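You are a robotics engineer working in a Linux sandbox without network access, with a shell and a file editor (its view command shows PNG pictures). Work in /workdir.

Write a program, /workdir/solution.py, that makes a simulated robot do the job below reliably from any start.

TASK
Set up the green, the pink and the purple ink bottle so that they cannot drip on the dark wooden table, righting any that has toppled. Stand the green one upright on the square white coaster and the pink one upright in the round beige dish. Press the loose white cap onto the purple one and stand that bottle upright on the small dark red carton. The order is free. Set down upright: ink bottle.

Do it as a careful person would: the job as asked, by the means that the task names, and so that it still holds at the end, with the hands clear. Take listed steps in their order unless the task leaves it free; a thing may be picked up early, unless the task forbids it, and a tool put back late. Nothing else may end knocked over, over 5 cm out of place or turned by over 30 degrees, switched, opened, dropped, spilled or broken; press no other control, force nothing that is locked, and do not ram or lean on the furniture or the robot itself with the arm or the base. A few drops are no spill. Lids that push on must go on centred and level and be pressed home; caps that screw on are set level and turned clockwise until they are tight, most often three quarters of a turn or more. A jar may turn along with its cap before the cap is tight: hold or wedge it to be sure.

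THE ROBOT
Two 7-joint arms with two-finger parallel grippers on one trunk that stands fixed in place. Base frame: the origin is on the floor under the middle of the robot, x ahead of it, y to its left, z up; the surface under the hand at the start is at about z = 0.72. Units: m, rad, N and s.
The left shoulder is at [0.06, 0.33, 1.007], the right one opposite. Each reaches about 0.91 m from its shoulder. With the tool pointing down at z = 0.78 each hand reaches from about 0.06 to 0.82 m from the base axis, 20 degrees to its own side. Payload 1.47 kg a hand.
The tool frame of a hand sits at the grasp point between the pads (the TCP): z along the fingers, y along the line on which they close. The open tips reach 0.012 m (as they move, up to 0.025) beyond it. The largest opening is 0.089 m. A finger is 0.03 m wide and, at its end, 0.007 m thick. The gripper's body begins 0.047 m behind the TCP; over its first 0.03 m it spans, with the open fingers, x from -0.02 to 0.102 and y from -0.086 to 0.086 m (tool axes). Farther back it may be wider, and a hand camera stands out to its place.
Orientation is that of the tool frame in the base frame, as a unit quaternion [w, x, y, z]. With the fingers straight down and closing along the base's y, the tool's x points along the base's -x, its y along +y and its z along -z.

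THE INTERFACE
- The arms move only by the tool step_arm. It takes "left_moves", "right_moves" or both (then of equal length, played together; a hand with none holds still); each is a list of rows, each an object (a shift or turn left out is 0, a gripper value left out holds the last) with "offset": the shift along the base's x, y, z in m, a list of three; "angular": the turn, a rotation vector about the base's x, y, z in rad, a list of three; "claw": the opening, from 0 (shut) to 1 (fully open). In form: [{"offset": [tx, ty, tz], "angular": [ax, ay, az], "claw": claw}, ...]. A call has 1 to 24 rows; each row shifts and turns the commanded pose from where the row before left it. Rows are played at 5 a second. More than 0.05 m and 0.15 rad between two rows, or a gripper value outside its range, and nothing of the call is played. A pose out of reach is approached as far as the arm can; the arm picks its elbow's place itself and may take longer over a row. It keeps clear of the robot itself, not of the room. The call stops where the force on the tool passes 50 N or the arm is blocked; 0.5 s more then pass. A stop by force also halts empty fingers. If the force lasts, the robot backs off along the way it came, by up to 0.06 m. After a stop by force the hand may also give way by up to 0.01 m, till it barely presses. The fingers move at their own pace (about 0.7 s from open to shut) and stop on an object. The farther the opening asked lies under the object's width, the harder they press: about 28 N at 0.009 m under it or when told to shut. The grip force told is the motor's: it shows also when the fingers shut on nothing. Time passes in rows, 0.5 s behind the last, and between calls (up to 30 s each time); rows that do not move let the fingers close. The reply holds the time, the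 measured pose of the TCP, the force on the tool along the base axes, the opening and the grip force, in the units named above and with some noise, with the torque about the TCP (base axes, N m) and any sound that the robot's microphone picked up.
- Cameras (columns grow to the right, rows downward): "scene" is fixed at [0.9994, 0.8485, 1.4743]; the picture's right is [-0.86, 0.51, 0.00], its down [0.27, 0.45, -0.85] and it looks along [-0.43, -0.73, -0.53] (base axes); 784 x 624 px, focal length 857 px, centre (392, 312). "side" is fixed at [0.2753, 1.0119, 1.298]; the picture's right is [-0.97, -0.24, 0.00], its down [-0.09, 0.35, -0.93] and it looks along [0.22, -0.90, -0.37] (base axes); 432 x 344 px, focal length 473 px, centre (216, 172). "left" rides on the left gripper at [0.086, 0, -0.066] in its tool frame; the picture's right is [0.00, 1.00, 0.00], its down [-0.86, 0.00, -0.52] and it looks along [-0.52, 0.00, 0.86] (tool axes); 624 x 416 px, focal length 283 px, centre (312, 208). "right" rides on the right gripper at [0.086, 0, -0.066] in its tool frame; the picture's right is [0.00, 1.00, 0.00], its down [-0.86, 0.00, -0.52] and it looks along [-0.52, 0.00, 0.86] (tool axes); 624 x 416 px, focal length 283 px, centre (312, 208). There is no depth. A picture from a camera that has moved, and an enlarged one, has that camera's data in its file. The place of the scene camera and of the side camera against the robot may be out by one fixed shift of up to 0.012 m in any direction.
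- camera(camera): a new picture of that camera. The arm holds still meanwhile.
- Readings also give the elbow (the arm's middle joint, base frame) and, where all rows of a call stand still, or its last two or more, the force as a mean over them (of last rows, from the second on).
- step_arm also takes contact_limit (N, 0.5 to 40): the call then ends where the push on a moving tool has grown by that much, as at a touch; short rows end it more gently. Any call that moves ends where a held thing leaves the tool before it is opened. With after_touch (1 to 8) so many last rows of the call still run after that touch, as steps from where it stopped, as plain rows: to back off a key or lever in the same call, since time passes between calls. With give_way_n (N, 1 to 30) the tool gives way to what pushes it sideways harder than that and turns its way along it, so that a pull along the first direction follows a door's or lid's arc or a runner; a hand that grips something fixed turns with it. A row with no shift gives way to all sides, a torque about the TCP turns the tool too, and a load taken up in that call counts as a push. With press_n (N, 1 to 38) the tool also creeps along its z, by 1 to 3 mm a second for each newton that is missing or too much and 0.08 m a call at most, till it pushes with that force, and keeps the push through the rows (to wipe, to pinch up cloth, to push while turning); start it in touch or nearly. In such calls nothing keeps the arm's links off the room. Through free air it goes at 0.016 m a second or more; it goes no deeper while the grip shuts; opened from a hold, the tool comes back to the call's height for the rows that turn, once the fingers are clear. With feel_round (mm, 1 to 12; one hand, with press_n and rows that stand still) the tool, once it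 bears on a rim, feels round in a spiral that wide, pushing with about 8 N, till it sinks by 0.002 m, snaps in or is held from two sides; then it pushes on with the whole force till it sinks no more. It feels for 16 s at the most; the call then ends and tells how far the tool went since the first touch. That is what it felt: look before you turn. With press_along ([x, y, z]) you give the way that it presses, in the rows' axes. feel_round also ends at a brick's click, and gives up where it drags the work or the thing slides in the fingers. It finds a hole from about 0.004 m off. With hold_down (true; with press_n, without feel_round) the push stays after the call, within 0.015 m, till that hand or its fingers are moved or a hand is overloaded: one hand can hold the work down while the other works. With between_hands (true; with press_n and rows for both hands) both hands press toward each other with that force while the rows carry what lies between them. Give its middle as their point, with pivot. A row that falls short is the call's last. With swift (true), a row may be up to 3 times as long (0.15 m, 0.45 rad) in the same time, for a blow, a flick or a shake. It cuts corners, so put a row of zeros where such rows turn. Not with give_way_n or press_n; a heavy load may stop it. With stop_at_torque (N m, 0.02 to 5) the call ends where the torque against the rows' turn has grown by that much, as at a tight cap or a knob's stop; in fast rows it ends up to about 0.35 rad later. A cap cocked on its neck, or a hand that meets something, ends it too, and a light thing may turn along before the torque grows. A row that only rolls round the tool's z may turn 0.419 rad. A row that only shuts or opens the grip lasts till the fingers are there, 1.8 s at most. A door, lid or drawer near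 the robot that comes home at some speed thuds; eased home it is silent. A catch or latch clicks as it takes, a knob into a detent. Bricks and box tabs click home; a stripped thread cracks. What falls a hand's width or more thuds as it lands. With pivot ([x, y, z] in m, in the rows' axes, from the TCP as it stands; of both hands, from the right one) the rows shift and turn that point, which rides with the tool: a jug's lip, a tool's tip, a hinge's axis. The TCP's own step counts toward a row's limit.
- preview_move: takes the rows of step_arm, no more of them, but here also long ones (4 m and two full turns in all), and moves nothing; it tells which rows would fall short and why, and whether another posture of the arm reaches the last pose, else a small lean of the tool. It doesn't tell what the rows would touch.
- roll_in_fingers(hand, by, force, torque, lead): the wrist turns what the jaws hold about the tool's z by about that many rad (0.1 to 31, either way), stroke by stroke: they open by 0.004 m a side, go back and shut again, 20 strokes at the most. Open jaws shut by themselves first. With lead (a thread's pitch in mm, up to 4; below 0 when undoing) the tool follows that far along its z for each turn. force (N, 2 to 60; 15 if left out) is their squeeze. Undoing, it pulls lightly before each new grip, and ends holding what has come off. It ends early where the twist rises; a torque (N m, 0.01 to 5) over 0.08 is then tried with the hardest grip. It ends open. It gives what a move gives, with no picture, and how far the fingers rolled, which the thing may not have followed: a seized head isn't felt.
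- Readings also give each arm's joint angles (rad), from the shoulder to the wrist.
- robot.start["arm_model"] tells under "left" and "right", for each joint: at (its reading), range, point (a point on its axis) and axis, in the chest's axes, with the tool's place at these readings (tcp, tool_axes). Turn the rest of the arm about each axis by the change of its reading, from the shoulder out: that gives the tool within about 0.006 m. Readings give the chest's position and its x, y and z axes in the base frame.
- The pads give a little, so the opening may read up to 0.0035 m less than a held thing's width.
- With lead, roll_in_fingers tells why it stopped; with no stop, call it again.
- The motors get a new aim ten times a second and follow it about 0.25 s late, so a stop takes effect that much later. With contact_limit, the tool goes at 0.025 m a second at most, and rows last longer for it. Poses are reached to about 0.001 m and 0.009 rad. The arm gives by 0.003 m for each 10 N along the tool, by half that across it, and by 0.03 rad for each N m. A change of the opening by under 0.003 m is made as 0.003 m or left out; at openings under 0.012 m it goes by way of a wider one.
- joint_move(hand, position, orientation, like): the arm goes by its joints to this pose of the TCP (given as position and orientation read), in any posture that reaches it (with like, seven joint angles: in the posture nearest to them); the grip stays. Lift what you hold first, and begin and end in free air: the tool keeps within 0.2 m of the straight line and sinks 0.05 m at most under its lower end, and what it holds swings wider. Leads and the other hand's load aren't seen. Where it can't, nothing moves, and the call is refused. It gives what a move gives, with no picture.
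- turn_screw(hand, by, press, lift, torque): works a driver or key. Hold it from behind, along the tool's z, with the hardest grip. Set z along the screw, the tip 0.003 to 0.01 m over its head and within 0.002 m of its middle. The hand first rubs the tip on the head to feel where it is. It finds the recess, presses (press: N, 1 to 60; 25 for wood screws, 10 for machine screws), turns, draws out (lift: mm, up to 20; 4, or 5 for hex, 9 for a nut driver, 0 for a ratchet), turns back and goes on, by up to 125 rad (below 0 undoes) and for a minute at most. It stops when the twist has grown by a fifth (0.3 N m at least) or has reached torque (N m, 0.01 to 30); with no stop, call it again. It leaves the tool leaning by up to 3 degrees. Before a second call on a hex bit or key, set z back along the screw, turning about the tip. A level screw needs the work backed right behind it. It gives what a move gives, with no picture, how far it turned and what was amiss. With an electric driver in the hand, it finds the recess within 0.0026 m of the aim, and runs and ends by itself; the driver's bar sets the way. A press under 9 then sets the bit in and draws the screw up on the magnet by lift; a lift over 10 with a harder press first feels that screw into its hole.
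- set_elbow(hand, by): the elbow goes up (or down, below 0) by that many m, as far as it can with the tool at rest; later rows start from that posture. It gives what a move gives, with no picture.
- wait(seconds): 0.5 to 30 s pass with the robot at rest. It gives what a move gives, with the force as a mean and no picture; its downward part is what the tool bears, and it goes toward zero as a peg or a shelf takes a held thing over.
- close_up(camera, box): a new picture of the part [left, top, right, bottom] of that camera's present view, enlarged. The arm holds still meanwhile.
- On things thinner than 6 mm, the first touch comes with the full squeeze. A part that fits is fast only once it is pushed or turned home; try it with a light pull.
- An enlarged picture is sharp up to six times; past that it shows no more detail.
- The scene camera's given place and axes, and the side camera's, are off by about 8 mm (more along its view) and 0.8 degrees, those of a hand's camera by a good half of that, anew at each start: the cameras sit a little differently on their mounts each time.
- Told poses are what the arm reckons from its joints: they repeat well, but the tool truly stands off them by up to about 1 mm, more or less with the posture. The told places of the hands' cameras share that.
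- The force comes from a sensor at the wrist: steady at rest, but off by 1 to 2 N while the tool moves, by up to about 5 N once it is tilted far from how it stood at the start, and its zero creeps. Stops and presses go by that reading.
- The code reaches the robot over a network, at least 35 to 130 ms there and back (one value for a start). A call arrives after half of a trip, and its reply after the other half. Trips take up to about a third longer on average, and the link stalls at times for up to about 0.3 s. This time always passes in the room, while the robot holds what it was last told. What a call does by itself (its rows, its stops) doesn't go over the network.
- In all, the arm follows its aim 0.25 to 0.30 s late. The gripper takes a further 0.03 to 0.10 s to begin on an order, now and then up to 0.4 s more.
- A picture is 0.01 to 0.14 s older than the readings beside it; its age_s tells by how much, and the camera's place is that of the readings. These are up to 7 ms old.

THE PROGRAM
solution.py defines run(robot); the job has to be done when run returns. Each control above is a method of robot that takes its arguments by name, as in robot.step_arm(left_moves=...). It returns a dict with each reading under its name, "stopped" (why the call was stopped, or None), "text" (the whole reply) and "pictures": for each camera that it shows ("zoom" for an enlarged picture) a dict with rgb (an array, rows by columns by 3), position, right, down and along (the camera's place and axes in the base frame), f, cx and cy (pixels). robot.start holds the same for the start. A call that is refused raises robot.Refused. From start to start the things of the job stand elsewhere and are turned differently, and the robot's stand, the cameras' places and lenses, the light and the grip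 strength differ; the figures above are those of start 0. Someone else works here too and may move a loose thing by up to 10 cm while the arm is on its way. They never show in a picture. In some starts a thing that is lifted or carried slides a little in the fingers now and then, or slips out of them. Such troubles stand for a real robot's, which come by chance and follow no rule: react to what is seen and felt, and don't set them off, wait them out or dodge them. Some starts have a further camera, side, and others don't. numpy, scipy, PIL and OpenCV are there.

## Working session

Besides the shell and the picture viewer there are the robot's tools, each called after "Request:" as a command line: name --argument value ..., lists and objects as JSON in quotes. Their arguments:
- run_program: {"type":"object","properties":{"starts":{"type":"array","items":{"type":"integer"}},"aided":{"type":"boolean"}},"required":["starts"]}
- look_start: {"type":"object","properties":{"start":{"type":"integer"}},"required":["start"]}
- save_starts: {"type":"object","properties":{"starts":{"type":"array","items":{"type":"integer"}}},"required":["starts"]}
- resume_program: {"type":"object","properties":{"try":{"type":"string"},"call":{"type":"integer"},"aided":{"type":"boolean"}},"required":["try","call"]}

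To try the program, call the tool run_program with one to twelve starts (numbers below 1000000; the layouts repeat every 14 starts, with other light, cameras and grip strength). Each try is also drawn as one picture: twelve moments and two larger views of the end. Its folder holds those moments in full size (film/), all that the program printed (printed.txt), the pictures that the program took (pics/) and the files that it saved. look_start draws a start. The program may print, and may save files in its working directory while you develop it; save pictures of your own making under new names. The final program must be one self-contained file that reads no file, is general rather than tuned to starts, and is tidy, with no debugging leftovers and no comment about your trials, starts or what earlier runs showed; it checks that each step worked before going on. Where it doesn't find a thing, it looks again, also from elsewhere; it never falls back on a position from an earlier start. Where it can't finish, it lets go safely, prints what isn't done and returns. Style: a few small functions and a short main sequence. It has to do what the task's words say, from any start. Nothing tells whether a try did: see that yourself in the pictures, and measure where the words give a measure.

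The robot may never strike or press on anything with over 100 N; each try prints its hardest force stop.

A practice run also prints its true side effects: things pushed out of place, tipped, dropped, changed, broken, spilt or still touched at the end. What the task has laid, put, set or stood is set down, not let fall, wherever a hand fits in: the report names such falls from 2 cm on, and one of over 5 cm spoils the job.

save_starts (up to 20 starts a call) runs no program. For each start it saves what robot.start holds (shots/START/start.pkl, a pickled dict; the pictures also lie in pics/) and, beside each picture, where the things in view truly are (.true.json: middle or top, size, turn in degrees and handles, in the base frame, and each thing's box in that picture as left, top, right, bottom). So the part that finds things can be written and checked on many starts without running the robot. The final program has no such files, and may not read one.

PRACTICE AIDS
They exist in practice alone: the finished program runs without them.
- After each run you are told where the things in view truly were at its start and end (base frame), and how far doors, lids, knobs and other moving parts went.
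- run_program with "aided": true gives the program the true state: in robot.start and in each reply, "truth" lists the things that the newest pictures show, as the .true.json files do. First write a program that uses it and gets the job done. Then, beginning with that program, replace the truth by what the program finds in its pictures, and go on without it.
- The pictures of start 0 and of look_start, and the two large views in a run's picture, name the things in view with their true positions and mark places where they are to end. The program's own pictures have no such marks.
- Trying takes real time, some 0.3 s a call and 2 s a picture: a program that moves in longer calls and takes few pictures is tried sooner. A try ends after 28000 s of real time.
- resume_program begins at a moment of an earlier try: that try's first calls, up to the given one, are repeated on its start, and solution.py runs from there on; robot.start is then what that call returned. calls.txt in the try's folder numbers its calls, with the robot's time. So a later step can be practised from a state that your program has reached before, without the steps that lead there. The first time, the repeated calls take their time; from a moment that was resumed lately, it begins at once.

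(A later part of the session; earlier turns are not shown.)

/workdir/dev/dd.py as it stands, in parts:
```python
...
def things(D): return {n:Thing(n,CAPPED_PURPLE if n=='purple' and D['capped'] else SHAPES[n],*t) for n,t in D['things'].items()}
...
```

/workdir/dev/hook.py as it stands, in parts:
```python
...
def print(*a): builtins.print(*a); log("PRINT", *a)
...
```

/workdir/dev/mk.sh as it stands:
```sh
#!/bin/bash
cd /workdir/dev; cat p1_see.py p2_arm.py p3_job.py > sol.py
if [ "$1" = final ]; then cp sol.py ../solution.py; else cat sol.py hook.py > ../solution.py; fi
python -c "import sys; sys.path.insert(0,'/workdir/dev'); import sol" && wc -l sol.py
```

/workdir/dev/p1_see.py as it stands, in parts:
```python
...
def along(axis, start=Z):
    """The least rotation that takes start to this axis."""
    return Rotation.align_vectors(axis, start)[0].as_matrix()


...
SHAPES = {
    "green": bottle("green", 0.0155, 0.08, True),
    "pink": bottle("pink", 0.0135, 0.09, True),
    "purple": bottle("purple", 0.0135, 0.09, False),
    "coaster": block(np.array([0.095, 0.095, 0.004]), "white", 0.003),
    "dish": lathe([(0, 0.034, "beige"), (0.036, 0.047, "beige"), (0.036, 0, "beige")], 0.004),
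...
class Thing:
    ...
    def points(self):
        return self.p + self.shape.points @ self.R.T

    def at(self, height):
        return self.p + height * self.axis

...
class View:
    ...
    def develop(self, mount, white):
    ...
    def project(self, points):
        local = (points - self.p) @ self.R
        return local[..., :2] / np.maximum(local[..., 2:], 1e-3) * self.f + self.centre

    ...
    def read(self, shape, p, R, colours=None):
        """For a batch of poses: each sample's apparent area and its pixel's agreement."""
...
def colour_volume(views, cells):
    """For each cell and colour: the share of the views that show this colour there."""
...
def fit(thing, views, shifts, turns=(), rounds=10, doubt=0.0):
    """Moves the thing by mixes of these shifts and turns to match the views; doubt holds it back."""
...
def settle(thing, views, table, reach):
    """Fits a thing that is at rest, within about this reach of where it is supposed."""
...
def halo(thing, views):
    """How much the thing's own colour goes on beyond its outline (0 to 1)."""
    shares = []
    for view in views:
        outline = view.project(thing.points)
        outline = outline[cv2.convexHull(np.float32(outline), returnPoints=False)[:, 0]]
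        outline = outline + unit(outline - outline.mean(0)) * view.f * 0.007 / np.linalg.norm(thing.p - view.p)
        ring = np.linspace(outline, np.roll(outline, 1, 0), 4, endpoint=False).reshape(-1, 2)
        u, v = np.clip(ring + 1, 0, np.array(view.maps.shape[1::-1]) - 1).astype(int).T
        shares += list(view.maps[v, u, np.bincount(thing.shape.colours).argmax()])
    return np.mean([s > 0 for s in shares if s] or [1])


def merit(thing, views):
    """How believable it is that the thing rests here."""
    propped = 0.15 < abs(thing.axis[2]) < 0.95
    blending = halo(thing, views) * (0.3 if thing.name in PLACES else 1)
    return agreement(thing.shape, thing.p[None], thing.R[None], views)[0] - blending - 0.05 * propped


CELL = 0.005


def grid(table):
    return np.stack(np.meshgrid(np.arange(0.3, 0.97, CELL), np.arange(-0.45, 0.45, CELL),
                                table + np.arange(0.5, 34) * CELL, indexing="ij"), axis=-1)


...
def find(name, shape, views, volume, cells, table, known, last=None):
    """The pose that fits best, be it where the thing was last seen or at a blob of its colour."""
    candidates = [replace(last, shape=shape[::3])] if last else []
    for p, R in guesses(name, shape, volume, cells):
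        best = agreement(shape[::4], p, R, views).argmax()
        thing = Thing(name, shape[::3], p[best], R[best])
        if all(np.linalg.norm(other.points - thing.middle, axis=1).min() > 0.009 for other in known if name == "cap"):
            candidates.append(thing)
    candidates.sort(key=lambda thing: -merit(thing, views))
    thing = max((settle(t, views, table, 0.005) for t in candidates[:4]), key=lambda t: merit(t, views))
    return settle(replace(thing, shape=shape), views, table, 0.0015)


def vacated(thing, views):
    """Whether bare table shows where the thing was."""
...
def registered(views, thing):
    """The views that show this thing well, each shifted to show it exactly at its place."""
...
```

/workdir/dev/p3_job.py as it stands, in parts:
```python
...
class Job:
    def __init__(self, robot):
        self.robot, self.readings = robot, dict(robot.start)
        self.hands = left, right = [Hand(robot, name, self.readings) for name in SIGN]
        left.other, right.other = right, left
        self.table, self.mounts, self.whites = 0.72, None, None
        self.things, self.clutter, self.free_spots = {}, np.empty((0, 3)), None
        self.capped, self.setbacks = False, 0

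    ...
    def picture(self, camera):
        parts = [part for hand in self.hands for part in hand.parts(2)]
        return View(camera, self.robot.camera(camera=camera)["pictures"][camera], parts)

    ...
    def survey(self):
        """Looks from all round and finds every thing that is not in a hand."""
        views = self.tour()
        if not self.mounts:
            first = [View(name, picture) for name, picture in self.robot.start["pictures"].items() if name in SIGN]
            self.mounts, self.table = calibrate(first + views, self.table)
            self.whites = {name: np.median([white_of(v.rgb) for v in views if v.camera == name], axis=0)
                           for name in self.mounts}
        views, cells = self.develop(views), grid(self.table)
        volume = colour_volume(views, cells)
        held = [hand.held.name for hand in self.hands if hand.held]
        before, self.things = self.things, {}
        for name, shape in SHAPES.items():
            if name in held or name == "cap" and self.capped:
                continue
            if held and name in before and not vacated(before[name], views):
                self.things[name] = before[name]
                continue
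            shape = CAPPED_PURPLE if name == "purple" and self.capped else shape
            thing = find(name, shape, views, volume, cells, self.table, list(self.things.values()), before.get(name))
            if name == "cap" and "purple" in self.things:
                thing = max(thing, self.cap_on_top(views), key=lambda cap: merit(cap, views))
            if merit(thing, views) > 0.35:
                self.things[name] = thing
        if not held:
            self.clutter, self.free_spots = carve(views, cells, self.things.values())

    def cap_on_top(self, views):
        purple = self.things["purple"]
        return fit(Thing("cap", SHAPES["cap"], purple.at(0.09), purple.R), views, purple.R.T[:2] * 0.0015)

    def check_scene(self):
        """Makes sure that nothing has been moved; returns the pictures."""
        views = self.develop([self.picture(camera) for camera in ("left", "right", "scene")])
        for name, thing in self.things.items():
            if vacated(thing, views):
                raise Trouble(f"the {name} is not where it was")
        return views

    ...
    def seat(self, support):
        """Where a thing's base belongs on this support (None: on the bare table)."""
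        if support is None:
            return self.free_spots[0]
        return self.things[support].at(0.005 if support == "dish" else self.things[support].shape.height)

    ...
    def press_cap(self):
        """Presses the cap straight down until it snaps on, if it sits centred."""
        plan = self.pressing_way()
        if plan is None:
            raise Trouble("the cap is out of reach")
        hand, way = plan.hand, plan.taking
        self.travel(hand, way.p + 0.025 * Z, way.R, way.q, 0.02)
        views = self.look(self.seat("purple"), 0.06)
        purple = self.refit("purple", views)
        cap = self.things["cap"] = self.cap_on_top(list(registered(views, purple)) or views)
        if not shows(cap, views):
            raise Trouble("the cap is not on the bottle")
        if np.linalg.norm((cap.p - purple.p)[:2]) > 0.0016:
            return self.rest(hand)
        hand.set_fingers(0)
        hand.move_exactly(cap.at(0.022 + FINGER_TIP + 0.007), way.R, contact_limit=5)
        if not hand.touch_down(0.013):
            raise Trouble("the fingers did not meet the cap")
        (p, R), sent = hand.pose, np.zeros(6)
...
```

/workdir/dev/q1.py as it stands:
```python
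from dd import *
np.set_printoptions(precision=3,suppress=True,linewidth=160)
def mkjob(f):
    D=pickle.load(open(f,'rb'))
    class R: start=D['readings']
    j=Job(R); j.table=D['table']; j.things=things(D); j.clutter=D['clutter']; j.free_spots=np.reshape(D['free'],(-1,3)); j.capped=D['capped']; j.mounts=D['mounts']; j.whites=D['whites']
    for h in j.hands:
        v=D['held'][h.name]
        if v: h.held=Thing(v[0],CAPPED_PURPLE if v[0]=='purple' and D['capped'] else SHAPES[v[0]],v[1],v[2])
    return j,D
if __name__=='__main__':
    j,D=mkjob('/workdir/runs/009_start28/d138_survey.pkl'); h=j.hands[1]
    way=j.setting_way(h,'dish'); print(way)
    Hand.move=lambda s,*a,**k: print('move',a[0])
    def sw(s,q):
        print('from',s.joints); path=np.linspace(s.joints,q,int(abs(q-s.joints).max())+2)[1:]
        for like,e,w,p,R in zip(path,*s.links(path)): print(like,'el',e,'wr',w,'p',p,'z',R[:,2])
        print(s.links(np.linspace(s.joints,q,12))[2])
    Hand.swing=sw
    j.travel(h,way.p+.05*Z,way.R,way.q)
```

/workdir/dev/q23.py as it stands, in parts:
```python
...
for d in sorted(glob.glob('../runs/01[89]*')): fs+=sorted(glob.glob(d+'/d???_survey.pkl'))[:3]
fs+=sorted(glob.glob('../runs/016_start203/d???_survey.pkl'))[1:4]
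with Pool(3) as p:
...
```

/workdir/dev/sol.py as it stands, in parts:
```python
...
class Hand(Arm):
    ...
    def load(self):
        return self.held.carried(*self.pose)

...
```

```bash
cd /workdir/dev; cat ed.py; for f in p1_see p2_arm p3_job; do cp $f.py $f.py.v5; done; cat > e30.py <<'E'
def sub(f,a,b):
    s=open(f).read(); assert s.count(a)==1,(f,a,s.count(a)); open(f,'w').write(s.replace(a,b))
sub('p1_see.py','''    shares = []
    for view in views:
        outline = view.project(thing.points)
''','''    shares, margin = [], 0.003 if thing.name == "cap" else 0.007
    for view in views:
        outline = view.project(thing.points)
''')
sub('p1_see.py','view.f * 0.007 / np','view.f * margin / np')
sub('p1_see.py','''    thing = max((settle(t, views, table, 0.005) for t in candidates[:4]), key=lambda t: merit(t, views))
    return''','''    thing = likeliest([settle(t, views, table, 0.005) for t in candidates[:4]], views)
    if name == "cap":  # standing or lying, it makes much the same blob
        stances = [replace(thing, p=thing.middle - 0.01 * axis, R=along(axis)) for axis in (Z, *map(heading, range(6)))]
        thing = likeliest([settle(t, views, table, 0.002) for t in stances], views)
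    return''')
sub('p1_see.py','''CELL = 0.005
''','''def likeliest(things, views):
    return max(things, key=lambda thing: merit(thing, views))


CELL = 0.005
''')
sub('p3_job.py','''thing = max(thing, self.cap_on_top(views), key=lambda cap: merit(cap, views))
            if merit(thing, views) > 0.35:''','''thing = likeliest([thing, self.cap_on_top(views)], views)
            if merit(thing, views) > (0.2 if name == "dish" else 0.35):''')
sub('p3_job.py','''        purple = self.things["purple"]
        return fit(Thing("cap", SHAPES["cap"], purple.at(0.09), purple.R), views, purple.R.T[:2] * 0.0015)
''','''        cap = Thing("cap", SHAPES["cap"], self.seat("purple"), self.things["purple"].R)
        return fit(cap, views, cap.R.T[:2] * 0.0015, doubt=0.002)
''')
sub('p3_job.py','''        """Makes sure that nothing has been moved; returns the pictures."""
        views = self.develop([self.picture(camera) for camera in ("left", "right", "scene")])
        for name, thing in self.things.items():
            if vacated(thing, views):
                raise''','''        """Makes sure that nothing has been moved, doubting each place only once; returns the pictures."""
        views = self.develop([self.picture(camera) for camera in ("left", "right", "scene")])
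        bases = [thing.p for thing in self.things.values()] + [hand.load.p for hand in self.hands if hand.held]
        for name, thing in self.things.items():
            if name == "dish" and sum(np.linalg.norm(base - thing.p) < 0.04 for base in bases) > 1:
                continue  # with a bottle in it, it is as dark as the table
            place = (name, *thing.p.round(2))
            if place not in self.doubted and vacated(thing, views):
                self.doubted.add(place)
                raise''')
sub('p3_job.py','self.capped, self.setbacks = False, 0','self.capped, self.setbacks, self.doubted = False, 0, set()')
sub('p3_job.py','''        cap = self.things["cap"] = self.cap_on_top(list(registered(views, purple)) or views)
''','''        wall = replace(purple, shape=purple.shape[purple.shape.points[:, 2] < 0.0828])  # the cap hides some shoulder
        cap = self.things["cap"] = self.cap_on_top(list(registered(views, wall)) or views)
''')
E
python e30.py; ./mk.sh
cat > q25.py <<'E'
from q1 import *
import glob,time
from multiprocessing import Pool
def one(f):
    j,D=mkjob(f); D,V=load(f); cells=grid(D['table']); vol=colour_volume(V,cells); T=things(D); t0=time.time()
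    c=find('cap',SHAPES['cap'],V,vol,cells,D['table'],[t for n,t in T.items() if n!='cap'])
    top=j.cap_on_top(V)
    return '%s %s %s merit %.2f top %.2f | was %s %.1fs'%(f[8:],c.p,c.axis,merit(c,V),merit(top,V),'cap' in T and (T['cap'].p,T['cap'].axis),time.time()-t0)
fs=['../runs/019_start116/d543_survey.pkl','../runs/019_start116/d685_survey.pkl']+sorted(glob.glob('../runs/019_start123/d???_survey.pkl'))+sorted(glob.glob('../runs/016_start203/d???_survey.pkl'))[:4]+glob.glob('../runs/016_start20[0-2]/d0[34]?_survey.pkl')+['../runs/019_start123/d1103_survey.pkl']
with Pool(2) as p:
    for o in p.imap(one,fs): print(o.replace('array',''))
E
OMP_NUM_THREADS=1 python q25.py
```

```text
def sub(f,a,b,n=1):
    s=open(f).read(); assert s.count(a)==n,(f,a,s.count(a)); open(f,'w').write(s.replace(a,b))
def between(f,a,b,new):
    s=open(f).read(); i=s.index(a); j=s.index(b,i); open(f,'w').write(s[:i]+new+s[j:])
1257 sol.py
019_start116/d543_survey.pkl [ 0.428 -0.122  0.728] [ 0.964 -0.266 -0.   ] merit 0.34 top 0.60 | was (([ 0.437, -0.128,  0.81 ]), ([0., 0., 1.])) 1.2s
019_start116/d685_survey.pkl [ 0.463 -0.117  0.728] [0.958 0.288 0.   ] merit 0.87 top 0.07 | was (([ 0.463, -0.117,  0.728]), ([0.954, 0.301, 0.   ])) 1.2s
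019_start123/d039_survey.pkl [0.531 0.03  0.72 ] [0. 0. 1.] merit 0.86 top -0.05 | was (([0.531, 0.03 , 0.72 ]), ([0., 0., 1.])) 1.2s
019_start123/d103_survey.pkl [0.634 0.257 0.727] [0.35  0.937 0.   ] merit 0.71 top -0.01 | was (([0.638, 0.265, 0.72 ]), ([0., 0., 1.])) 1.2s
019_start123/d162_survey.pkl [0.643 0.273 0.727] [-0.697 -0.717  0.   ] merit 0.64 top -0.04 | was (([0.638, 0.266, 0.72 ]), ([0., 0., 1.])) 1.1s
019_start123/d226_survey.pkl [0.634 0.258 0.727] [0.402 0.916 0.   ] merit 0.73 top -0.06 | was (([0.638, 0.266, 0.72 ]), ([0., 0., 1.])) 1.2s
019_start123/d289_survey.pkl [0.634 0.259 0.727] [0.376 0.926 0.   ] merit 0.61 top -0.04 | was (([0.638, 0.266, 0.72 ]), ([0., 0., 1.])) 1.2s
019_start123/d351_survey.pkl [0.634 0.258 0.727] [0.386 0.922 0.   ] merit 0.72 top -0.08 | was (([0.637, 0.267, 0.72 ]), ([0., 0., 1.])) 1.2s
019_start123/d660_survey.pkl [ 0.863 -0.067  0.72 ] [0. 0. 1.] merit 0.43 top 0.63 | was (([ 0.618, -0.034,  0.81 ]), ([0., 0., 1.])) 1.2s
019_start123/d723_survey.pkl [ 0.875 -0.071  0.727] [-0.91   0.415  0.   ] merit 0.38 top 0.62 | was (([ 0.618, -0.033,  0.81 ]), ([0., 0., 1.])) 1.2s
019_start123/d786_survey.pkl [ 0.86  -0.065  0.727] [ 0.846 -0.533 -0.   ] merit 0.33 top 0.64 | was (([ 0.618, -0.034,  0.81 ]), ([0., 0., 1.])) 1.2s
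019_start123/d894_survey.pkl [ 0.611 -0.168  0.72 ] [0. 0. 1.] merit 0.09 top 0.62 | was (([ 0.614, -0.034,  0.81 ]), ([0., 0., 1.])) 1.2s
019_start123/d969_survey.pkl [ 0.549 -0.168  0.727] [0.463 0.887 0.   ] merit 0.80 top -0.03 | was (([ 0.549, -0.168,  0.727]), ([0.47 , 0.882, 0.   ])) 1.2s
016_start203/d044_survey.pkl [0.532 0.029 0.721] [0. 0. 1.] merit 0.92 top 0.08 | was (([0.532, 0.029, 0.721]), ([0., 0., 1.])) 1.2s
016_start203/d112_survey.pkl [ 0.694 -0.139  0.728] [-0.621  0.784  0.   ] merit 0.65 top 0.08 | was (([ 0.69 , -0.133,  0.724]), ([0., 0., 1.])) 1.2s
016_start203/d285_survey.pkl [ 0.695 -0.139  0.728] [-0.657  0.754 -0.   ] merit 0.63 top 0.05 | was (([ 0.69 , -0.133,  0.725]), ([0., 0., 1.])) 1.2s
016_start203/d318_survey.pkl [ 0.695 -0.139  0.728] [-0.669  0.743  0.   ] merit 0.62 top 0.09 | was (([ 0.688, -0.127,  0.736]), ([ 0.167, -0.675, -0.718])) 1.2s
016_start202/d042_survey.pkl [ 0.531 -0.021  0.721] [0. 0. 1.] merit 0.96 top 0.09 | was (([ 0.531, -0.021,  0.721]), ([0., 0., 1.])) 1.2s
016_start200/d041_survey.pkl [0.532 0.079 0.721] [0. 0. 1.] merit 0.94 top 0.07 | was (([0.532, 0.079, 0.721]), ([0., 0., 1.])) 1.2s
016_start201/d041_survey.pkl [ 0.581 -0.02   0.72 ] [0. 0. 1.] merit 0.92 top 0.10 | was (([ 0.581, -0.02 ,  0.72 ]), ([0., 0., 1.])) 1.2s
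019_start123/d1103_survey.pkl [ 0.861 -0.063  0.727] [ 0.724 -0.689  0.   ] merit 0.31 top -0.03 | was (([ 0.874, -0.073,  0.727]), ([-0.861,  0.509,  0.   ])) 1.2s
```

Request:
run_program --starts '[214,215,216,217,218,219,221,222,223,224,225,226]' --aided false

```text
start 214: the program ran to its end; ended at 1044 s after 801 calls; force stops 0; side effects: none; picture: runs/020_start214/film.png
truly, at the start (base frame, m): ink refill middle [0.62, 0.147, 0.79], turned -180.0 degrees; coaster blank middle [0.658, -0.015, 0.722], turned 9.0 degrees; ink refill middle [0.7, 0.076, 0.734], turned -100.0 degrees; sorting dish middle [0.479, 0.186, 0.738], turned 59.0 degrees; ink refill middle [0.437, -0.127, 0.765], turned -175.0 degrees; gems carton middle [0.791, 0.127, 0.75], turned 36.0 degrees; ink refill cap middle [0.625, -0.15, 0.825], turned 180.0 degrees; ink refill middle [0.625, -0.15, 0.769], turned 180.0 degrees; storage box middle [0.66, -0.15, 0.795], turned 180.0 degrees; ink refill cap middle [0.62, 0.148, 0.841], turned -180.0 degrees; packing tape middle [0.495, 0.335, 0.744], turned 180.0 degrees; ink refill cap middle [0.53, 0.08, 0.731], turned 180.0 degrees; lid middle [0.785, -0.14, 0.814], turned 180.0 degrees; rubber stamp middle [0.64, 0.14, 0.735], turned 180.0 degrees; button jar middle [0.785, -0.14, 0.769], turned -180.0 degrees
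truly, at the end (base frame, m): ink refill middle [0.659, -0.016, 0.764], turned 165.0 degrees; coaster blank middle [0.658, -0.015, 0.722], turned 9.0 degrees; ink refill middle [0.341, 0.077, 0.129], turned -115.0 degrees; sorting dish middle [0.479, 0.186, 0.738], turned 59.0 degrees; ink refill middle [0.791, 0.129, 0.825], turned -30.0 degrees; gems carton middle [0.791, 0.127, 0.75], turned 36.0 degrees; packing tape middle [0.495, 0.335, 0.744], turned 180.0 degrees; ink refill cap middle [0.625, -0.15, 0.825], turned 180.0 degrees; ink refill middle [0.625, -0.15, 0.769], turned 180.0 degrees; storage box middle [0.66, -0.15, 0.795], turned 180.0 degrees; rubber stamp middle [0.64, 0.14, 0.735], turned 180.0 degrees; ink refill cap middle [0.791, 0.129, 0.881], turned -50.0 degrees; ink refill cap middle [0.659, -0.016, 0.815], turned 165.0 degrees; paper pad middle [0.764, 0.27, 0.75], turned 179.0 degrees; lid middle [0.785, -0.14, 0.814], turned 180.0 degrees; file folder middle [0.651, 0.641, 0.903], turned -133.0 degrees
Looking again: the pink left the fingers
Looking again: the purple left the fingers
Looking again: no safe move is in sight
Looking again: no safe move is in sight
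Looking again: no safe move is in sight
Looking again: no safe move is in sight
Looking again: no safe move is in sight
Looking again: no safe move is in sight
Looking again: no safe move is in sight
Looking again: no safe move is in sight
Looking again: no safe move is in sight
Looking again: no safe move is in sight
Looking again: no safe move is in sight
Looking again: no safe move is in sight
Looking again: no safe move is in sight
Looking again: no safe move is in sight
Not done: pink

start 215: the program ran to its end; ended at 313 s after 313 calls; force stops 0; side effects: none; picture: runs/020_start215/film.png
truly, at the start (base frame, m): ink refill middle [0.67, 0.047, 0.79], turned -180.0 degrees; coaster blank middle [0.708, -0.128, 0.722], turned -179.0 degrees; ink refill middle [0.701, -0.017, 0.734], turned -123.0 degrees; sorting dish middle [0.54, 0.09, 0.738], turned 180.0 degrees; ink refill middle [0.572, -0.113, 0.765], turned -176.0 degrees; gems carton middle [0.799, 0.027, 0.75], turned -91.0 degrees; ink refill cap middle [0.675, -0.25, 0.825], turned 180.0 degrees; ink refill middle [0.675, -0.25, 0.769], turned 180.0 degrees; storage box middle [0.71, -0.25, 0.795], turned 180.0 degrees; lid middle [0.835, -0.24, 0.814], turned 180.0 degrees; packing tape middle [0.545, 0.235, 0.744], turned 180.0 degrees; ink refill cap middle [0.67, 0.047, 0.841], turned -180.0 degrees; button jar middle [0.835, -0.24, 0.769], turned 180.0 degrees; ink refill cap middle [0.58, -0.02, 0.731], turned 180.0 degrees; ink refill cap middle [0.748, -0.048, 0.734], turned -123.0 degrees; rubber stamp middle [0.69, 0.04, 0.735], turned 180.0 degrees
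truly, at the end (base frame, m): ink refill middle [0.709, -0.129, 0.764], turned 120.0 degrees; coaster blank middle [0.708, -0.128, 0.722], turned -179.0 degrees; ink refill middle [0.544, 0.089, 0.77], turned -19.0 degrees; sorting dish middle [0.54, 0.09, 0.738], turned 180.0 degrees; ink refill middle [0.8, 0.026, 0.825], turned -147.0 degrees; gems carton middle [0.799, 0.027, 0.75], turned -91.0 degrees; ink refill cap middle [0.544, 0.089, 0.826], turned -19.0 degrees; packing tape middle [0.545, 0.235, 0.744], turned 180.0 degrees; ink refill cap middle [0.675, -0.25, 0.825], turned 180.0 degrees; ink refill middle [0.675, -0.25, 0.769], turned 180.0 degrees; storage box middle [0.71, -0.25, 0.795], turned 180.0 degrees; ink refill cap middle [0.709, -0.129, 0.815], turned 120.0 degrees; file folder middle [0.701, 0.541, 0.903], turned -133.0 degrees; file folder middle [0.701, 0.54, 0.897], turned -133.0 degrees; ring binder middle [0.699, 0.541, 0.869], turned -133.0 degrees; file folder middle [0.715, 0.545, 0.908], turned -133.0 degrees
All three bottles stand in their places and the purple one is capped.

start 216: the program ran to its end; ended at 321 s after 313 calls; force stops 0; side effects: none; picture: runs/020_start216/film.png
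truly, at the start (base frame, m): ink refill middle [0.62, 0.047, 0.79], turned -180.0 degrees; coaster blank middle [0.547, -0.108, 0.722], turned -82.0 degrees; ink refill middle [0.608, -0.055, 0.734], turned -122.0 degrees; sorting dish middle [0.509, 0.086, 0.738], turned 2.0 degrees; ink refill middle [0.476, -0.019, 0.765], turned 158.0 degrees; gems carton middle [0.759, -0.016, 0.75], turned -156.0 degrees; ink refill cap middle [0.62, 0.047, 0.841], turned -180.0 degrees; packing tape middle [0.495, 0.235, 0.744], turned 180.0 degrees; ink refill cap middle [0.625, -0.25, 0.825], turned 180.0 degrees; ink refill cap middle [0.53, -0.02, 0.731], turned 180.0 degrees; ink refill middle [0.625, -0.25, 0.769], turned 180.0 degrees; storage box middle [0.66, -0.25, 0.795], turned 180.0 degrees; rubber stamp middle [0.64, 0.04, 0.735], turned 180.0 degrees; ink refill cap middle [0.655, -0.085, 0.734], turned -122.0 degrees; paper pad middle [0.764, 0.169, 0.75], turned 179.0 degrees; paper pad middle [0.76, 0.173, 0.738], turned 178.0 degrees
truly, at the end (base frame, m): ink refill middle [0.547, -0.109, 0.764], turned 150.0 degrees; coaster blank middle [0.547, -0.108, 0.722], turned -82.0 degrees; ink refill middle [0.51, 0.084, 0.77], turned -124.0 degrees; sorting dish middle [0.509, 0.086, 0.738], turned 2.0 degrees; ink refill middle [0.759, -0.017, 0.825], turned 142.0 degrees; gems carton middle [0.759, -0.016, 0.75], turned -156.0 degrees; ink refill cap middle [0.625, -0.25, 0.825], turned 180.0 degrees; packing tape middle [0.495, 0.235, 0.744], turned 180.0 degrees; ink refill cap middle [0.51, 0.084, 0.826], turned -124.0 degrees; ink refill cap middle [0.547, -0.109, 0.815], turned 150.0 degrees; ink refill middle [0.625, -0.25, 0.769], turned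 180.0 degrees; storage box middle [0.66, -0.25, 0.795], turned 180.0 degrees; file folder middle [0.651, 0.541, 0.903], turned -133.0 degrees; file folder middle [0.651, 0.54, 0.897], turned -133.0 degrees; ring binder middle [0.649, 0.541, 0.869], turned -133.0 degrees; file folder middle [0.665, 0.545, 0.908], turned -133.0 degrees
All three bottles stand in their places and the purple one is capped.

start 217: the program ran to its end; ended at 1148 s after 805 calls; force stops 0; side effects: ink refill/cap tipped; ink refill/cap on the floor; picture: runs/020_start217/film.png
truly, at the start (base frame, m): ink refill middle [0.62, 0.097, 0.79], turned -180.0 degrees; coaster blank middle [0.467, -0.085, 0.722], turned 61.0 degrees; ink refill middle [0.697, 0.007, 0.734], turned 83.0 degrees; sorting dish middle [0.49, 0.14, 0.738], turned 180.0 degrees; ink refill middle [0.551, -0.198, 0.765], turned 83.0 degrees; gems carton middle [0.747, -0.055, 0.75], turned -15.0 degrees; ink refill cap middle [0.62, 0.097, 0.841], turned -180.0 degrees; packing tape middle [0.495, 0.285, 0.744], turned 180.0 degrees; ink refill cap middle [0.53, 0.03, 0.731], turned 180.0 degrees; ink refill cap middle [0.625, -0.2, 0.825], turned 180.0 degrees; rubber stamp middle [0.64, 0.09, 0.735], turned 180.0 degrees; ink refill middle [0.625, -0.2, 0.769], turned 180.0 degrees; storage box middle [0.66, -0.2, 0.795], turned 180.0 degrees
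truly, at the end (base frame, m): ink refill middle [0.468, -0.085, 0.764], turned 150.0 degrees; coaster blank middle [0.467, -0.085, 0.722], turned 61.0 degrees; ink refill middle [0.492, 0.136, 0.77], turned -169.0 degrees; sorting dish middle [0.49, 0.14, 0.738], turned 180.0 degrees; ink refill middle [0.551, -0.198, 0.765], turned 83.0 degrees; gems carton middle [0.692, -0.083, 0.75], turned -16.0 degrees; ink refill cap middle [0.492, 0.136, 0.826], turned -169.0 degrees; ink refill cap middle [0.625, -0.2, 0.825], turned 180.0 degrees; packing tape middle [0.495, 0.285, 0.744], turned 180.0 degrees; ink refill cap middle [0.468, -0.085, 0.815], turned 150.0 degrees; ink refill middle [0.625, -0.2, 0.769], turned 180.0 degrees; storage box middle [0.66, -0.2, 0.795], turned 180.0 degrees; file folder middle [0.651, 0.591, 0.903], turned -133.0 degrees; file folder middle [0.651, 0.59, 0.897], turned -133.0 degrees; ring binder middle [0.649, 0.591, 0.869], turned -133.0 degrees; file folder middle [0.665, 0.595, 0.908], turned -133.0 degrees
Looking again: the cap does not look as expected
Looking again: the carton is not where it was
Looking again: the pink left the fingers
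Looking again: no safe move is in sight
Looking again: no safe move is in sight
Looking again: no safe move is in sight
Looking again: no safe move is in sight
Looking again: no safe move is in sight
Looking again: no safe move is in sight
Looking again: no safe move is in sight
Looking again: no safe move is in sight
Looking again: no safe move is in sight
Looking again: no safe move is in sight
Looking again: no safe move is in sight
Looking again: no safe move is in sight
Looking again: no safe move is in sight
Not done: purple, cap

start 218: the program ran to its end; ended at 446 s after 410 calls; force stops 0; side effects: none; picture: runs/020_start218/film.png
truly, at the start (base frame, m): ink refill middle [0.62, 0.097, 0.79], turned -180.0 degrees; coaster blank middle [0.587, -0.071, 0.722], turned -80.0 degrees; ink refill middle [0.697, 0.007, 0.734], turned 85.0 degrees; sorting dish middle [0.44, 0.128, 0.738], turned -103.0 degrees; ink refill middle [0.434, -0.163, 0.765], turned 154.0 degrees; gems carton middle [0.703, -0.043, 0.75], turned 175.0 degrees; ink refill cap middle [0.62, 0.097, 0.841], turned -180.0 degrees; ink refill cap middle [0.625, -0.2, 0.825], turned 180.0 degrees; packing tape middle [0.495, 0.285, 0.744], turned 180.0 degrees; ink refill middle [0.625, -0.2, 0.769], turned 180.0 degrees; storage box middle [0.66, -0.2, 0.795], turned 180.0 degrees; ink refill cap middle [0.53, 0.03, 0.731], turned 180.0 degrees; rubber stamp middle [0.64, 0.09, 0.735], turned 180.0 degrees; lid middle [0.785, -0.19, 0.814], turned 180.0 degrees
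truly, at the end (base frame, m): ink refill middle [0.588, -0.072, 0.764], turned 165.0 degrees; coaster blank middle [0.587, -0.071, 0.722], turned -80.0 degrees; ink refill middle [0.443, 0.129, 0.77], turned 11.0 degrees; sorting dish middle [0.44, 0.128, 0.738], turned -103.0 degrees; ink refill middle [0.703, -0.045, 0.825], turned 153.0 degrees; gems carton middle [0.703, -0.044, 0.75], turned 175.0 degrees; ink refill cap middle [0.443, 0.129, 0.826], turned 11.0 degrees; ink refill cap middle [0.625, -0.2, 0.825], turned 180.0 degrees; packing tape middle [0.495, 0.285, 0.744], turned 180.0 degrees; ink refill middle [0.625, -0.2, 0.769], turned 180.0 degrees; storage box middle [0.66, -0.2, 0.795], turned 180.0 degrees; ink refill cap middle [0.588, -0.072, 0.815], turned 165.0 degrees; ink refill cap middle [0.703, -0.045, 0.881], turned 164.0 degrees; file folder middle [0.651, 0.591, 0.903], turned -133.0 degrees; file folder middle [0.651, 0.59, 0.897], turned -133.0 degrees; ring binder middle [0.649, 0.591, 0.869], turned -133.0 degrees
All three bottles stand in their places and the purple one is capped.

start 219: the program ran to its end; ended at 576 s after 527 calls; force stops 0; side effects: none; picture: runs/020_start219/film.png
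truly, at the start (base frame, m): ink refill middle [0.62, 0.147, 0.79], turned -180.0 degrees; coaster blank middle [0.5, 0.002, 0.722], turned -85.0 degrees; ink refill middle [0.684, 0.063, 0.734], turned 76.0 degrees; sorting dish middle [0.469, 0.19, 0.738], turned -32.0 degrees; ink refill middle [0.574, 0.016, 0.765], turned 3.0 degrees; gems carton middle [0.801, 0.089, 0.75], turned 92.0 degrees; ink refill cap middle [0.625, -0.15, 0.825], turned 180.0 degrees; packing tape middle [0.495, 0.335, 0.744], turned 180.0 degrees; ink refill cap middle [0.62, 0.147, 0.841], turned -180.0 degrees; ink refill middle [0.625, -0.15, 0.769], turned 180.0 degrees; storage box middle [0.66, -0.15, 0.795], turned 180.0 degrees; ink refill cap middle [0.53, 0.08, 0.731], turned 180.0 degrees; rubber stamp middle [0.64, 0.14, 0.735], turned 180.0 degrees; lid middle [0.785, -0.14, 0.814], turned 180.0 degrees; paper pad middle [0.764, 0.269, 0.75], turned 179.0 degrees; paper pad middle [0.76, 0.273, 0.738], turned 178.0 degrees
truly, at the end (base frame, m): ink refill middle [0.5, 0.001, 0.764], turned 165.0 degrees; coaster blank middle [0.5, 0.002, 0.722], turned -85.0 degrees; ink refill middle [0.469, 0.192, 0.77], turned -21.0 degrees; sorting dish middle [0.469, 0.19, 0.738], turned -32.0 degrees; ink refill middle [0.801, 0.088, 0.825], turned -9.0 degrees; gems carton middle [0.801, 0.089, 0.75], turned 92.0 degrees; ink refill cap middle [0.469, 0.192, 0.826], turned -21.0 degrees; packing tape middle [0.495, 0.335, 0.744], turned 180.0 degrees; ink refill cap middle [0.625, -0.15, 0.825], turned 180.0 degrees; ink refill middle [0.625, -0.15, 0.769], turned 180.0 degrees; storage box middle [0.66, -0.15, 0.795], turned 180.0 degrees; ink refill cap middle [0.5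, 0.001, 0.815], turned 165.0 degrees; rubber stamp middle [0.64, 0.14, 0.735], turned 180.0 degrees; paper pad middle [0.764, 0.269, 0.75], turned 179.0 degrees; lid middle [0.785, -0.14, 0.814], turned 180.0 degrees; file folder middle [0.651, 0.641, 0.903], turned -133.0 degrees
Looking again: the purple left the fingers
Looking again: the purple left the fingers
Looking again: the purple left the fingers
All three bottles stand in their places and the purple one is capped.

start 221: the program ran to its end; ended at 644 s after 587 calls; force stops 0; side effects: none; picture: runs/020_start221/film.png
truly, at the start (base frame, m): ink refill middle [0.62, 0.097, 0.79], turned -180.0 degrees; coaster blank middle [0.447, -0.107, 0.722], turned 106.0 degrees; ink refill middle [0.607, 0.006, 0.734], turned 67.0 degrees; sorting dish middle [0.474, 0.132, 0.738], turned -1.0 degrees; ink refill middle [0.614, -0.035, 0.765], turned -86.0 degrees; gems carton middle [0.751, 0.034, 0.75], turned -68.0 degrees; ink refill cap middle [0.625, -0.2, 0.825], turned 180.0 degrees; storage box middle [0.66, -0.2, 0.795], turned 180.0 degrees; ink refill middle [0.625, -0.2, 0.769], turned 180.0 degrees; lid middle [0.785, -0.19, 0.814], turned 180.0 degrees; ink refill cap middle [0.62, 0.097, 0.841], turned -180.0 degrees; button jar middle [0.785, -0.19, 0.769], turned 180.0 degrees; packing tape middle [0.495, 0.285, 0.744], turned 180.0 degrees; ink refill cap middle [0.659, -0.016, 0.734], turned 67.0 degrees; ink refill cap middle [0.53, 0.03, 0.731], turned 180.0 degrees; rubber stamp middle [0.64, 0.09, 0.735], turned 180.0 degrees
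truly, at the end (base frame, m): ink refill middle [0.449, -0.106, 0.764], turned 154.0 degrees; coaster blank middle [0.447, -0.107, 0.722], turned 106.0 degrees; ink refill middle [0.474, 0.131, 0.77], turned 84.0 degrees; sorting dish middle [0.474, 0.132, 0.738], turned -1.0 degrees; ink refill middle [0.736, -0.028, 0.825], turned -29.0 degrees; gems carton middle [0.735, -0.029, 0.75], turned -67.0 degrees; ink refill cap middle [0.474, 0.131, 0.826], turned 84.0 degrees; ink refill cap middle [0.449, -0.106, 0.815], turned 154.0 degrees; ink refill cap middle [0.625, -0.2, 0.825], turned 180.0 degrees; packing tape middle [0.495, 0.285, 0.744], turned 180.0 degrees; ink refill middle [0.625, -0.2, 0.769], turned 180.0 degrees; storage box middle [0.66, -0.2, 0.795], turned 180.0 degrees; file folder middle [0.651, 0.591, 0.903], turned -133.0 degrees; file folder middle [0.651, 0.59, 0.897], turned -133.0 degrees; ring binder middle [0.649, 0.591, 0.869], turned -133.0 degrees; file folder middle [0.665, 0.595, 0.908], turned -133.0 degrees
Looking again: the purple left the fingers
Looking again: the carton is not where it was
Looking again: the purple left the fingers
All three bottles stand in their places and the purple one is capped.

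start 222: the program ran to its end; ended at 436 s after 404 calls; force stops 0; side effects: none; picture: runs/020_start222/film.png
truly, at the start (base frame, m): ink refill middle [0.62, 0.047, 0.79], turned -180.0 degrees; coaster blank middle [0.634, -0.099, 0.722], turned -78.0 degrees; ink refill middle [0.698, -0.037, 0.734], turned 81.0 degrees; sorting dish middle [0.526, 0.097, 0.738], turned -46.0 degrees; ink refill middle [0.477, -0.126, 0.765], turned -19.0 degrees; gems carton middle [0.775, -0.089, 0.75], turned -63.0 degrees; ink refill cap middle [0.62, 0.047, 0.841], turned -180.0 degrees; packing tape middle [0.495, 0.235, 0.744], turned 180.0 degrees; ink refill cap middle [0.625, -0.25, 0.825], turned 180.0 degrees; ink refill middle [0.625, -0.25, 0.769], turned 180.0 degrees; ink refill cap middle [0.53, -0.02, 0.731], turned 180.0 degrees; storage box middle [0.66, -0.25, 0.795], turned 180.0 degrees; rubber stamp middle [0.64, 0.04, 0.735], turned 180.0 degrees; paper pad middle [0.764, 0.169, 0.75], turned 179.0 degrees; paper pad middle [0.76, 0.173, 0.738], turned 178.0 degrees
truly, at the end (base frame, m): ink refill middle [0.634, -0.1, 0.764], turned 180.0 degrees; coaster blank middle [0.634, -0.099, 0.722], turned -78.0 degrees; ink refill middle [0.527, 0.097, 0.77], turned -44.0 degrees; sorting dish middle [0.526, 0.097, 0.738], turned -46.0 degrees; ink refill middle [0.774, -0.09, 0.825], turned -26.0 degrees; gems carton middle [0.775, -0.089, 0.75], turned -63.0 degrees; ink refill cap middle [0.625, -0.25, 0.825], turned 180.0 degrees; ink refill cap middle [0.527, 0.097, 0.826], turned -44.0 degrees; packing tape middle [0.495, 0.235, 0.744], turned 180.0 degrees; ink refill middle [0.625, -0.25, 0.769], turned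 180.0 degrees; storage box middle [0.66, -0.25, 0.795], turned 180.0 degrees; ink refill cap middle [0.634, -0.1, 0.815], turned 180.0 degrees; file folder middle [0.651, 0.541, 0.903], turned -133.0 degrees; file folder middle [0.651, 0.54, 0.897], turned -133.0 degrees; ring binder middle [0.649, 0.541, 0.869], turned -133.0 degrees; file folder middle [0.665, 0.545, 0.908], turned -133.0 degrees
truly, parts that move: clamp lamp power switch slides from 0 (shut) to 14 (open) mm: 0 at the start, 0 to 0 on the way, 0 at the end
Looking again: the purple left the fingers
All three bottles stand in their places and the purple one is capped.

start 223: the program ran to its end; ended at 1080 s after 761 calls; force stops 0; side effects: ink refill/cap tipped; ink refill/cap on the floor; picture: runs/020_start223/film.png
truly, at the start (base frame, m): ink refill middle [0.62, 0.147, 0.79], turned -180.0 degrees; coaster blank middle [0.476, -0.031, 0.722], turned 10.0 degrees; ink refill middle [0.694, 0.039, 0.734], turned 80.0 degrees; sorting dish middle [0.477, 0.172, 0.738], turned -55.0 degrees; ink refill middle [0.44, -0.152, 0.765], turned -136.0 degrees; gems carton middle [0.669, -0.024, 0.75], turned 152.0 degrees; ink refill cap middle [0.625, -0.15, 0.825], turned 180.0 degrees; ink refill middle [0.625, -0.15, 0.769], turned 180.0 degrees; storage box middle [0.66, -0.15, 0.795], turned 180.0 degrees; file folder middle [0.651, 0.641, 0.903], turned -133.0 degrees; file folder middle [0.651, 0.64, 0.897], turned -133.0 degrees; file folder middle [0.665, 0.645, 0.908], turned -133.0 degrees; ring binder middle [0.649, 0.641, 0.869], turned -133.0 degrees; file folder middle [0.675, 0.649, 0.913], turned -133.0 degrees; ink refill cap middle [0.53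, 0.08, 0.731], turned 180.0 degrees; ink refill cap middle [0.62, 0.147, 0.841], turned -180.0 degrees
truly, at the end (base frame, m): ink refill middle [0.474, -0.031, 0.764], turned 70.0 degrees; coaster blank middle [0.476, -0.031, 0.722], turned 10.0 degrees; ink refill middle [0.477, 0.175, 0.77], turned 101.0 degrees; sorting dish middle [0.473, 0.173, 0.738], turned -58.0 degrees; ink refill middle [0.44, -0.152, 0.765], turned -136.0 degrees; gems carton middle [0.669, -0.024, 0.75], turned 152.0 degrees; ink refill cap middle [0.477, 0.175, 0.826], turned 101.0 degrees; packing tape middle [0.495, 0.335, 0.744], turned 180.0 degrees; ink refill cap middle [0.625, -0.15, 0.825], turned 180.0 degrees; ink refill cap middle [0.474, -0.031, 0.815], turned 70.0 degrees; ink refill middle [0.625, -0.15, 0.769], turned 180.0 degrees; storage box middle [0.66, -0.15, 0.795], turned 180.0 degrees; rubber stamp middle [0.64, 0.143, 0.735], turned -175.0 degrees; paper pad middle [0.764, 0.269, 0.75], turned 179.0 degrees; lid middle [0.785, -0.14, 0.814], turned 180.0 degrees; file folder middle [0.651, 0.641, 0.903], turned -133.0 degrees
Looking again: the cap left the fingers
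Looking again: the green left the fingers
Looking again: no safe move is in sight
Looking again: no safe move is in sight
Looking again: no safe move is in sight
Looking again: no safe move is in sight
Looking again: no safe move is in sight
Looking again: no safe move is in sight
Looking again: no safe move is in sight
Looking again: no safe move is in sight
Looking again: no safe move is in sight
Looking again: no safe move is in sight
Looking again: no safe move is in sight
Looking again: no safe move is in sight
Looking again: no safe move is in sight
Looking again: no safe move is in sight
Not done: purple, cap

start 224: the program ran to its end; ended at 743 s after 676 calls; force stops 0; side effects: none; picture: runs/020_start224/film.png
truly, at the start (base frame, m): ink refill middle [0.62, 0.097, 0.79], turned -180.0 degrees; coaster blank middle [0.495, -0.184, 0.722], turned -127.0 degrees; ink refill middle [0.691, 0.017, 0.734], turned -106.0 degrees; sorting dish middle [0.471, 0.127, 0.738], turned -170.0 degrees; ink refill middle [0.622, -0.04, 0.765], turned 27.0 degrees; gems carton middle [0.798, 0.045, 0.75], turned 148.0 degrees; ink refill cap middle [0.62, 0.097, 0.841], turned -180.0 degrees; packing tape middle [0.495, 0.285, 0.744], turned 180.0 degrees; ink refill cap middle [0.625, -0.2, 0.825], turned 180.0 degrees; ink refill cap middle [0.53, 0.03, 0.731], turned 180.0 degrees; ink refill middle [0.625, -0.2, 0.769], turned 180.0 degrees; storage box middle [0.66, -0.2, 0.795], turned 180.0 degrees; rubber stamp middle [0.64, 0.09, 0.735], turned 180.0 degrees; paper pad middle [0.764, 0.219, 0.75], turned 179.0 degrees; lid middle [0.785, -0.19, 0.814], turned 180.0 degrees; paper pad middle [0.76, 0.223, 0.738], turned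 178.0 degrees
truly, at the end (base frame, m): ink refill middle [0.496, -0.185, 0.764], turned 150.0 degrees; coaster blank middle [0.495, -0.184, 0.722], turned -127.0 degrees; ink refill middle [0.472, 0.126, 0.77], turned 13.0 degrees; sorting dish middle [0.471, 0.127, 0.738], turned -170.0 degrees; ink refill middle [0.799, 0.042, 0.825], turned 95.0 degrees; gems carton middle [0.798, 0.045, 0.75], turned 148.0 degrees; ink refill cap middle [0.496, -0.185, 0.815], turned 150.0 degrees; ink refill cap middle [0.472, 0.126, 0.826], turned 13.0 degrees; ink refill cap middle [0.625, -0.2, 0.825], turned 180.0 degrees; packing tape middle [0.495, 0.285, 0.744], turned 180.0 degrees; ink refill middle [0.625, -0.2, 0.769], turned 180.0 degrees; storage box middle [0.66, -0.2, 0.795], turned 180.0 degrees; file folder middle [0.651, 0.591, 0.903], turned -133.0 degrees; file folder middle [0.651, 0.59, 0.897], turned -133.0 degrees; ring binder middle [0.649, 0.591, 0.869], turned -133.0 degrees; file folder middle [0.665, 0.595, 0.908], turned -133.0 degrees
Looking again: the purple left the fingers
Looking again: the purple left the fingers
Looking again: the purple left the fingers
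Looking again: the purple left the fingers
Looking again: the purple has slid in the fingers
All three bottles stand in their places and the purple one is capped.

start 225: the program ran to its end; ended at 435 s after 432 calls; force stops 0; side effects: none; picture: runs/020_start225/film.png
truly, at the start (base frame, m): ink refill middle [0.62, 0.097, 0.79], turned -180.0 degrees; coaster blank middle [0.521, -0.046, 0.722], turned 173.0 degrees; ink refill middle [0.676, 0.068, 0.78], turned -154.0 degrees; sorting dish middle [0.46, 0.137, 0.738], turned -121.0 degrees; ink refill middle [0.521, -0.208, 0.765], turned -134.0 degrees; gems carton middle [0.752, 0.049, 0.75], turned 148.0 degrees; ink refill cap middle [0.625, -0.2, 0.825], turned 180.0 degrees; ink refill middle [0.625, -0.2, 0.769], turned 180.0 degrees; storage box middle [0.66, -0.2, 0.795], turned 180.0 degrees; ink refill cap middle [0.62, 0.097, 0.841], turned -180.0 degrees; packing tape middle [0.495, 0.285, 0.744], turned 180.0 degrees; ink refill cap middle [0.53, 0.03, 0.731], turned 180.0 degrees; lid middle [0.785, -0.19, 0.814], turned 180.0 degrees; rubber stamp middle [0.64, 0.09, 0.735], turned 180.0 degrees; ink refill cap middle [0.721, 0.043, 0.802], turned -154.0 degrees; button jar middle [0.785, -0.19, 0.769], turned 180.0 degrees
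truly, at the end (base frame, m): ink refill middle [0.522, -0.045, 0.764], turned 150.0 degrees; coaster blank middle [0.521, -0.046, 0.722], turned 173.0 degrees; ink refill middle [0.529, 0.097, 0.77], turned 179.0 degrees; sorting dish middle [0.529, 0.094, 0.738], turned -121.0 degrees; ink refill middle [0.752, 0.049, 0.825], turned -104.0 degrees; gems carton middle [0.752, 0.049, 0.75], turned 148.0 degrees; ink refill cap middle [0.625, -0.2, 0.825], turned 180.0 degrees; packing tape middle [0.495, 0.285, 0.744], turned 180.0 degrees; ink refill cap middle [0.529, 0.097, 0.826], turned 179.0 degrees; ink refill middle [0.625, -0.2, 0.769], turned 180.0 degrees; storage box middle [0.66, -0.2, 0.795], turned 180.0 degrees; ink refill cap middle [0.522, -0.045, 0.815], turned 150.0 degrees; file folder middle [0.651, 0.591, 0.903], turned -133.0 degrees; file folder middle [0.651, 0.59, 0.897], turned -133.0 degrees; ring binder middle [0.649, 0.591, 0.869], turned -133.0 degrees; file folder middle [0.665, 0.595, 0.908], turned -133.0 degrees
Looking again: the dish is not where it was
All three bottles stand in their places and the purple one is capped.

start 226: the program ran to its end; ended at 573 s after 537 calls; force stops 0; side effects: none; picture: runs/020_start226/film.png
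truly, at the start (base frame, m): ink refill middle [0.62, 0.097, 0.79], turned -180.0 degrees; coaster blank middle [0.537, -0.076, 0.722], turned -3.0 degrees; ink refill middle [0.701, 0.034, 0.734], turned -127.0 degrees; sorting dish middle [0.521, 0.124, 0.738], turned -98.0 degrees; ink refill middle [0.531, -0.187, 0.765], turned -152.0 degrees; gems carton middle [0.778, 0.076, 0.75], turned 6.0 degrees; ink refill cap middle [0.62, 0.097, 0.841], turned -180.0 degrees; ink refill cap middle [0.625, -0.2, 0.825], turned 180.0 degrees; packing tape middle [0.495, 0.285, 0.744], turned 180.0 degrees; ink refill middle [0.625, -0.2, 0.769], turned 180.0 degrees; storage box middle [0.66, -0.2, 0.795], turned 180.0 degrees; ink refill cap middle [0.53, 0.03, 0.731], turned 180.0 degrees; rubber stamp middle [0.64, 0.09, 0.735], turned 180.0 degrees; lid middle [0.785, -0.19, 0.814], turned 180.0 degrees; paper pad middle [0.764, 0.219, 0.75], turned 179.0 degrees; paper pad middle [0.76, 0.223, 0.738], turned 178.0 degrees
truly, at the end (base frame, m): ink refill middle [0.539, -0.076, 0.764], turned 155.0 degrees; coaster blank middle [0.537, -0.076, 0.722], turned -3.0 degrees; ink refill middle [0.523, 0.124, 0.77], turned -165.0 degrees; sorting dish middle [0.521, 0.124, 0.738], turned -98.0 degrees; ink refill middle [0.778, 0.074, 0.825], turned -107.0 degrees; gems carton middle [0.778, 0.076, 0.75], turned 6.0 degrees; ink refill cap middle [0.523, 0.124, 0.826], turned -165.0 degrees; ink refill cap middle [0.625, -0.2, 0.825], turned 180.0 degrees; packing tape middle [0.495, 0.285, 0.744], turned 180.0 degrees; ink refill cap middle [0.539, -0.076, 0.815], turned 155.0 degrees; ink refill middle [0.625, -0.2, 0.769], turned 180.0 degrees; storage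 box middle [0.66, -0.2, 0.795], turned 180.0 degrees; file folder middle [0.651, 0.591, 0.903], turned -133.0 degrees; file folder middle [0.651, 0.59, 0.897], turned -133.0 degrees; ring binder middle [0.649, 0.591, 0.869], turned -133.0 degrees; file folder middle [0.665, 0.595, 0.908], turned -133.0 degrees
Looking again: the cap left the fingers
All three bottles stand in their places and the purple one is capped.
```

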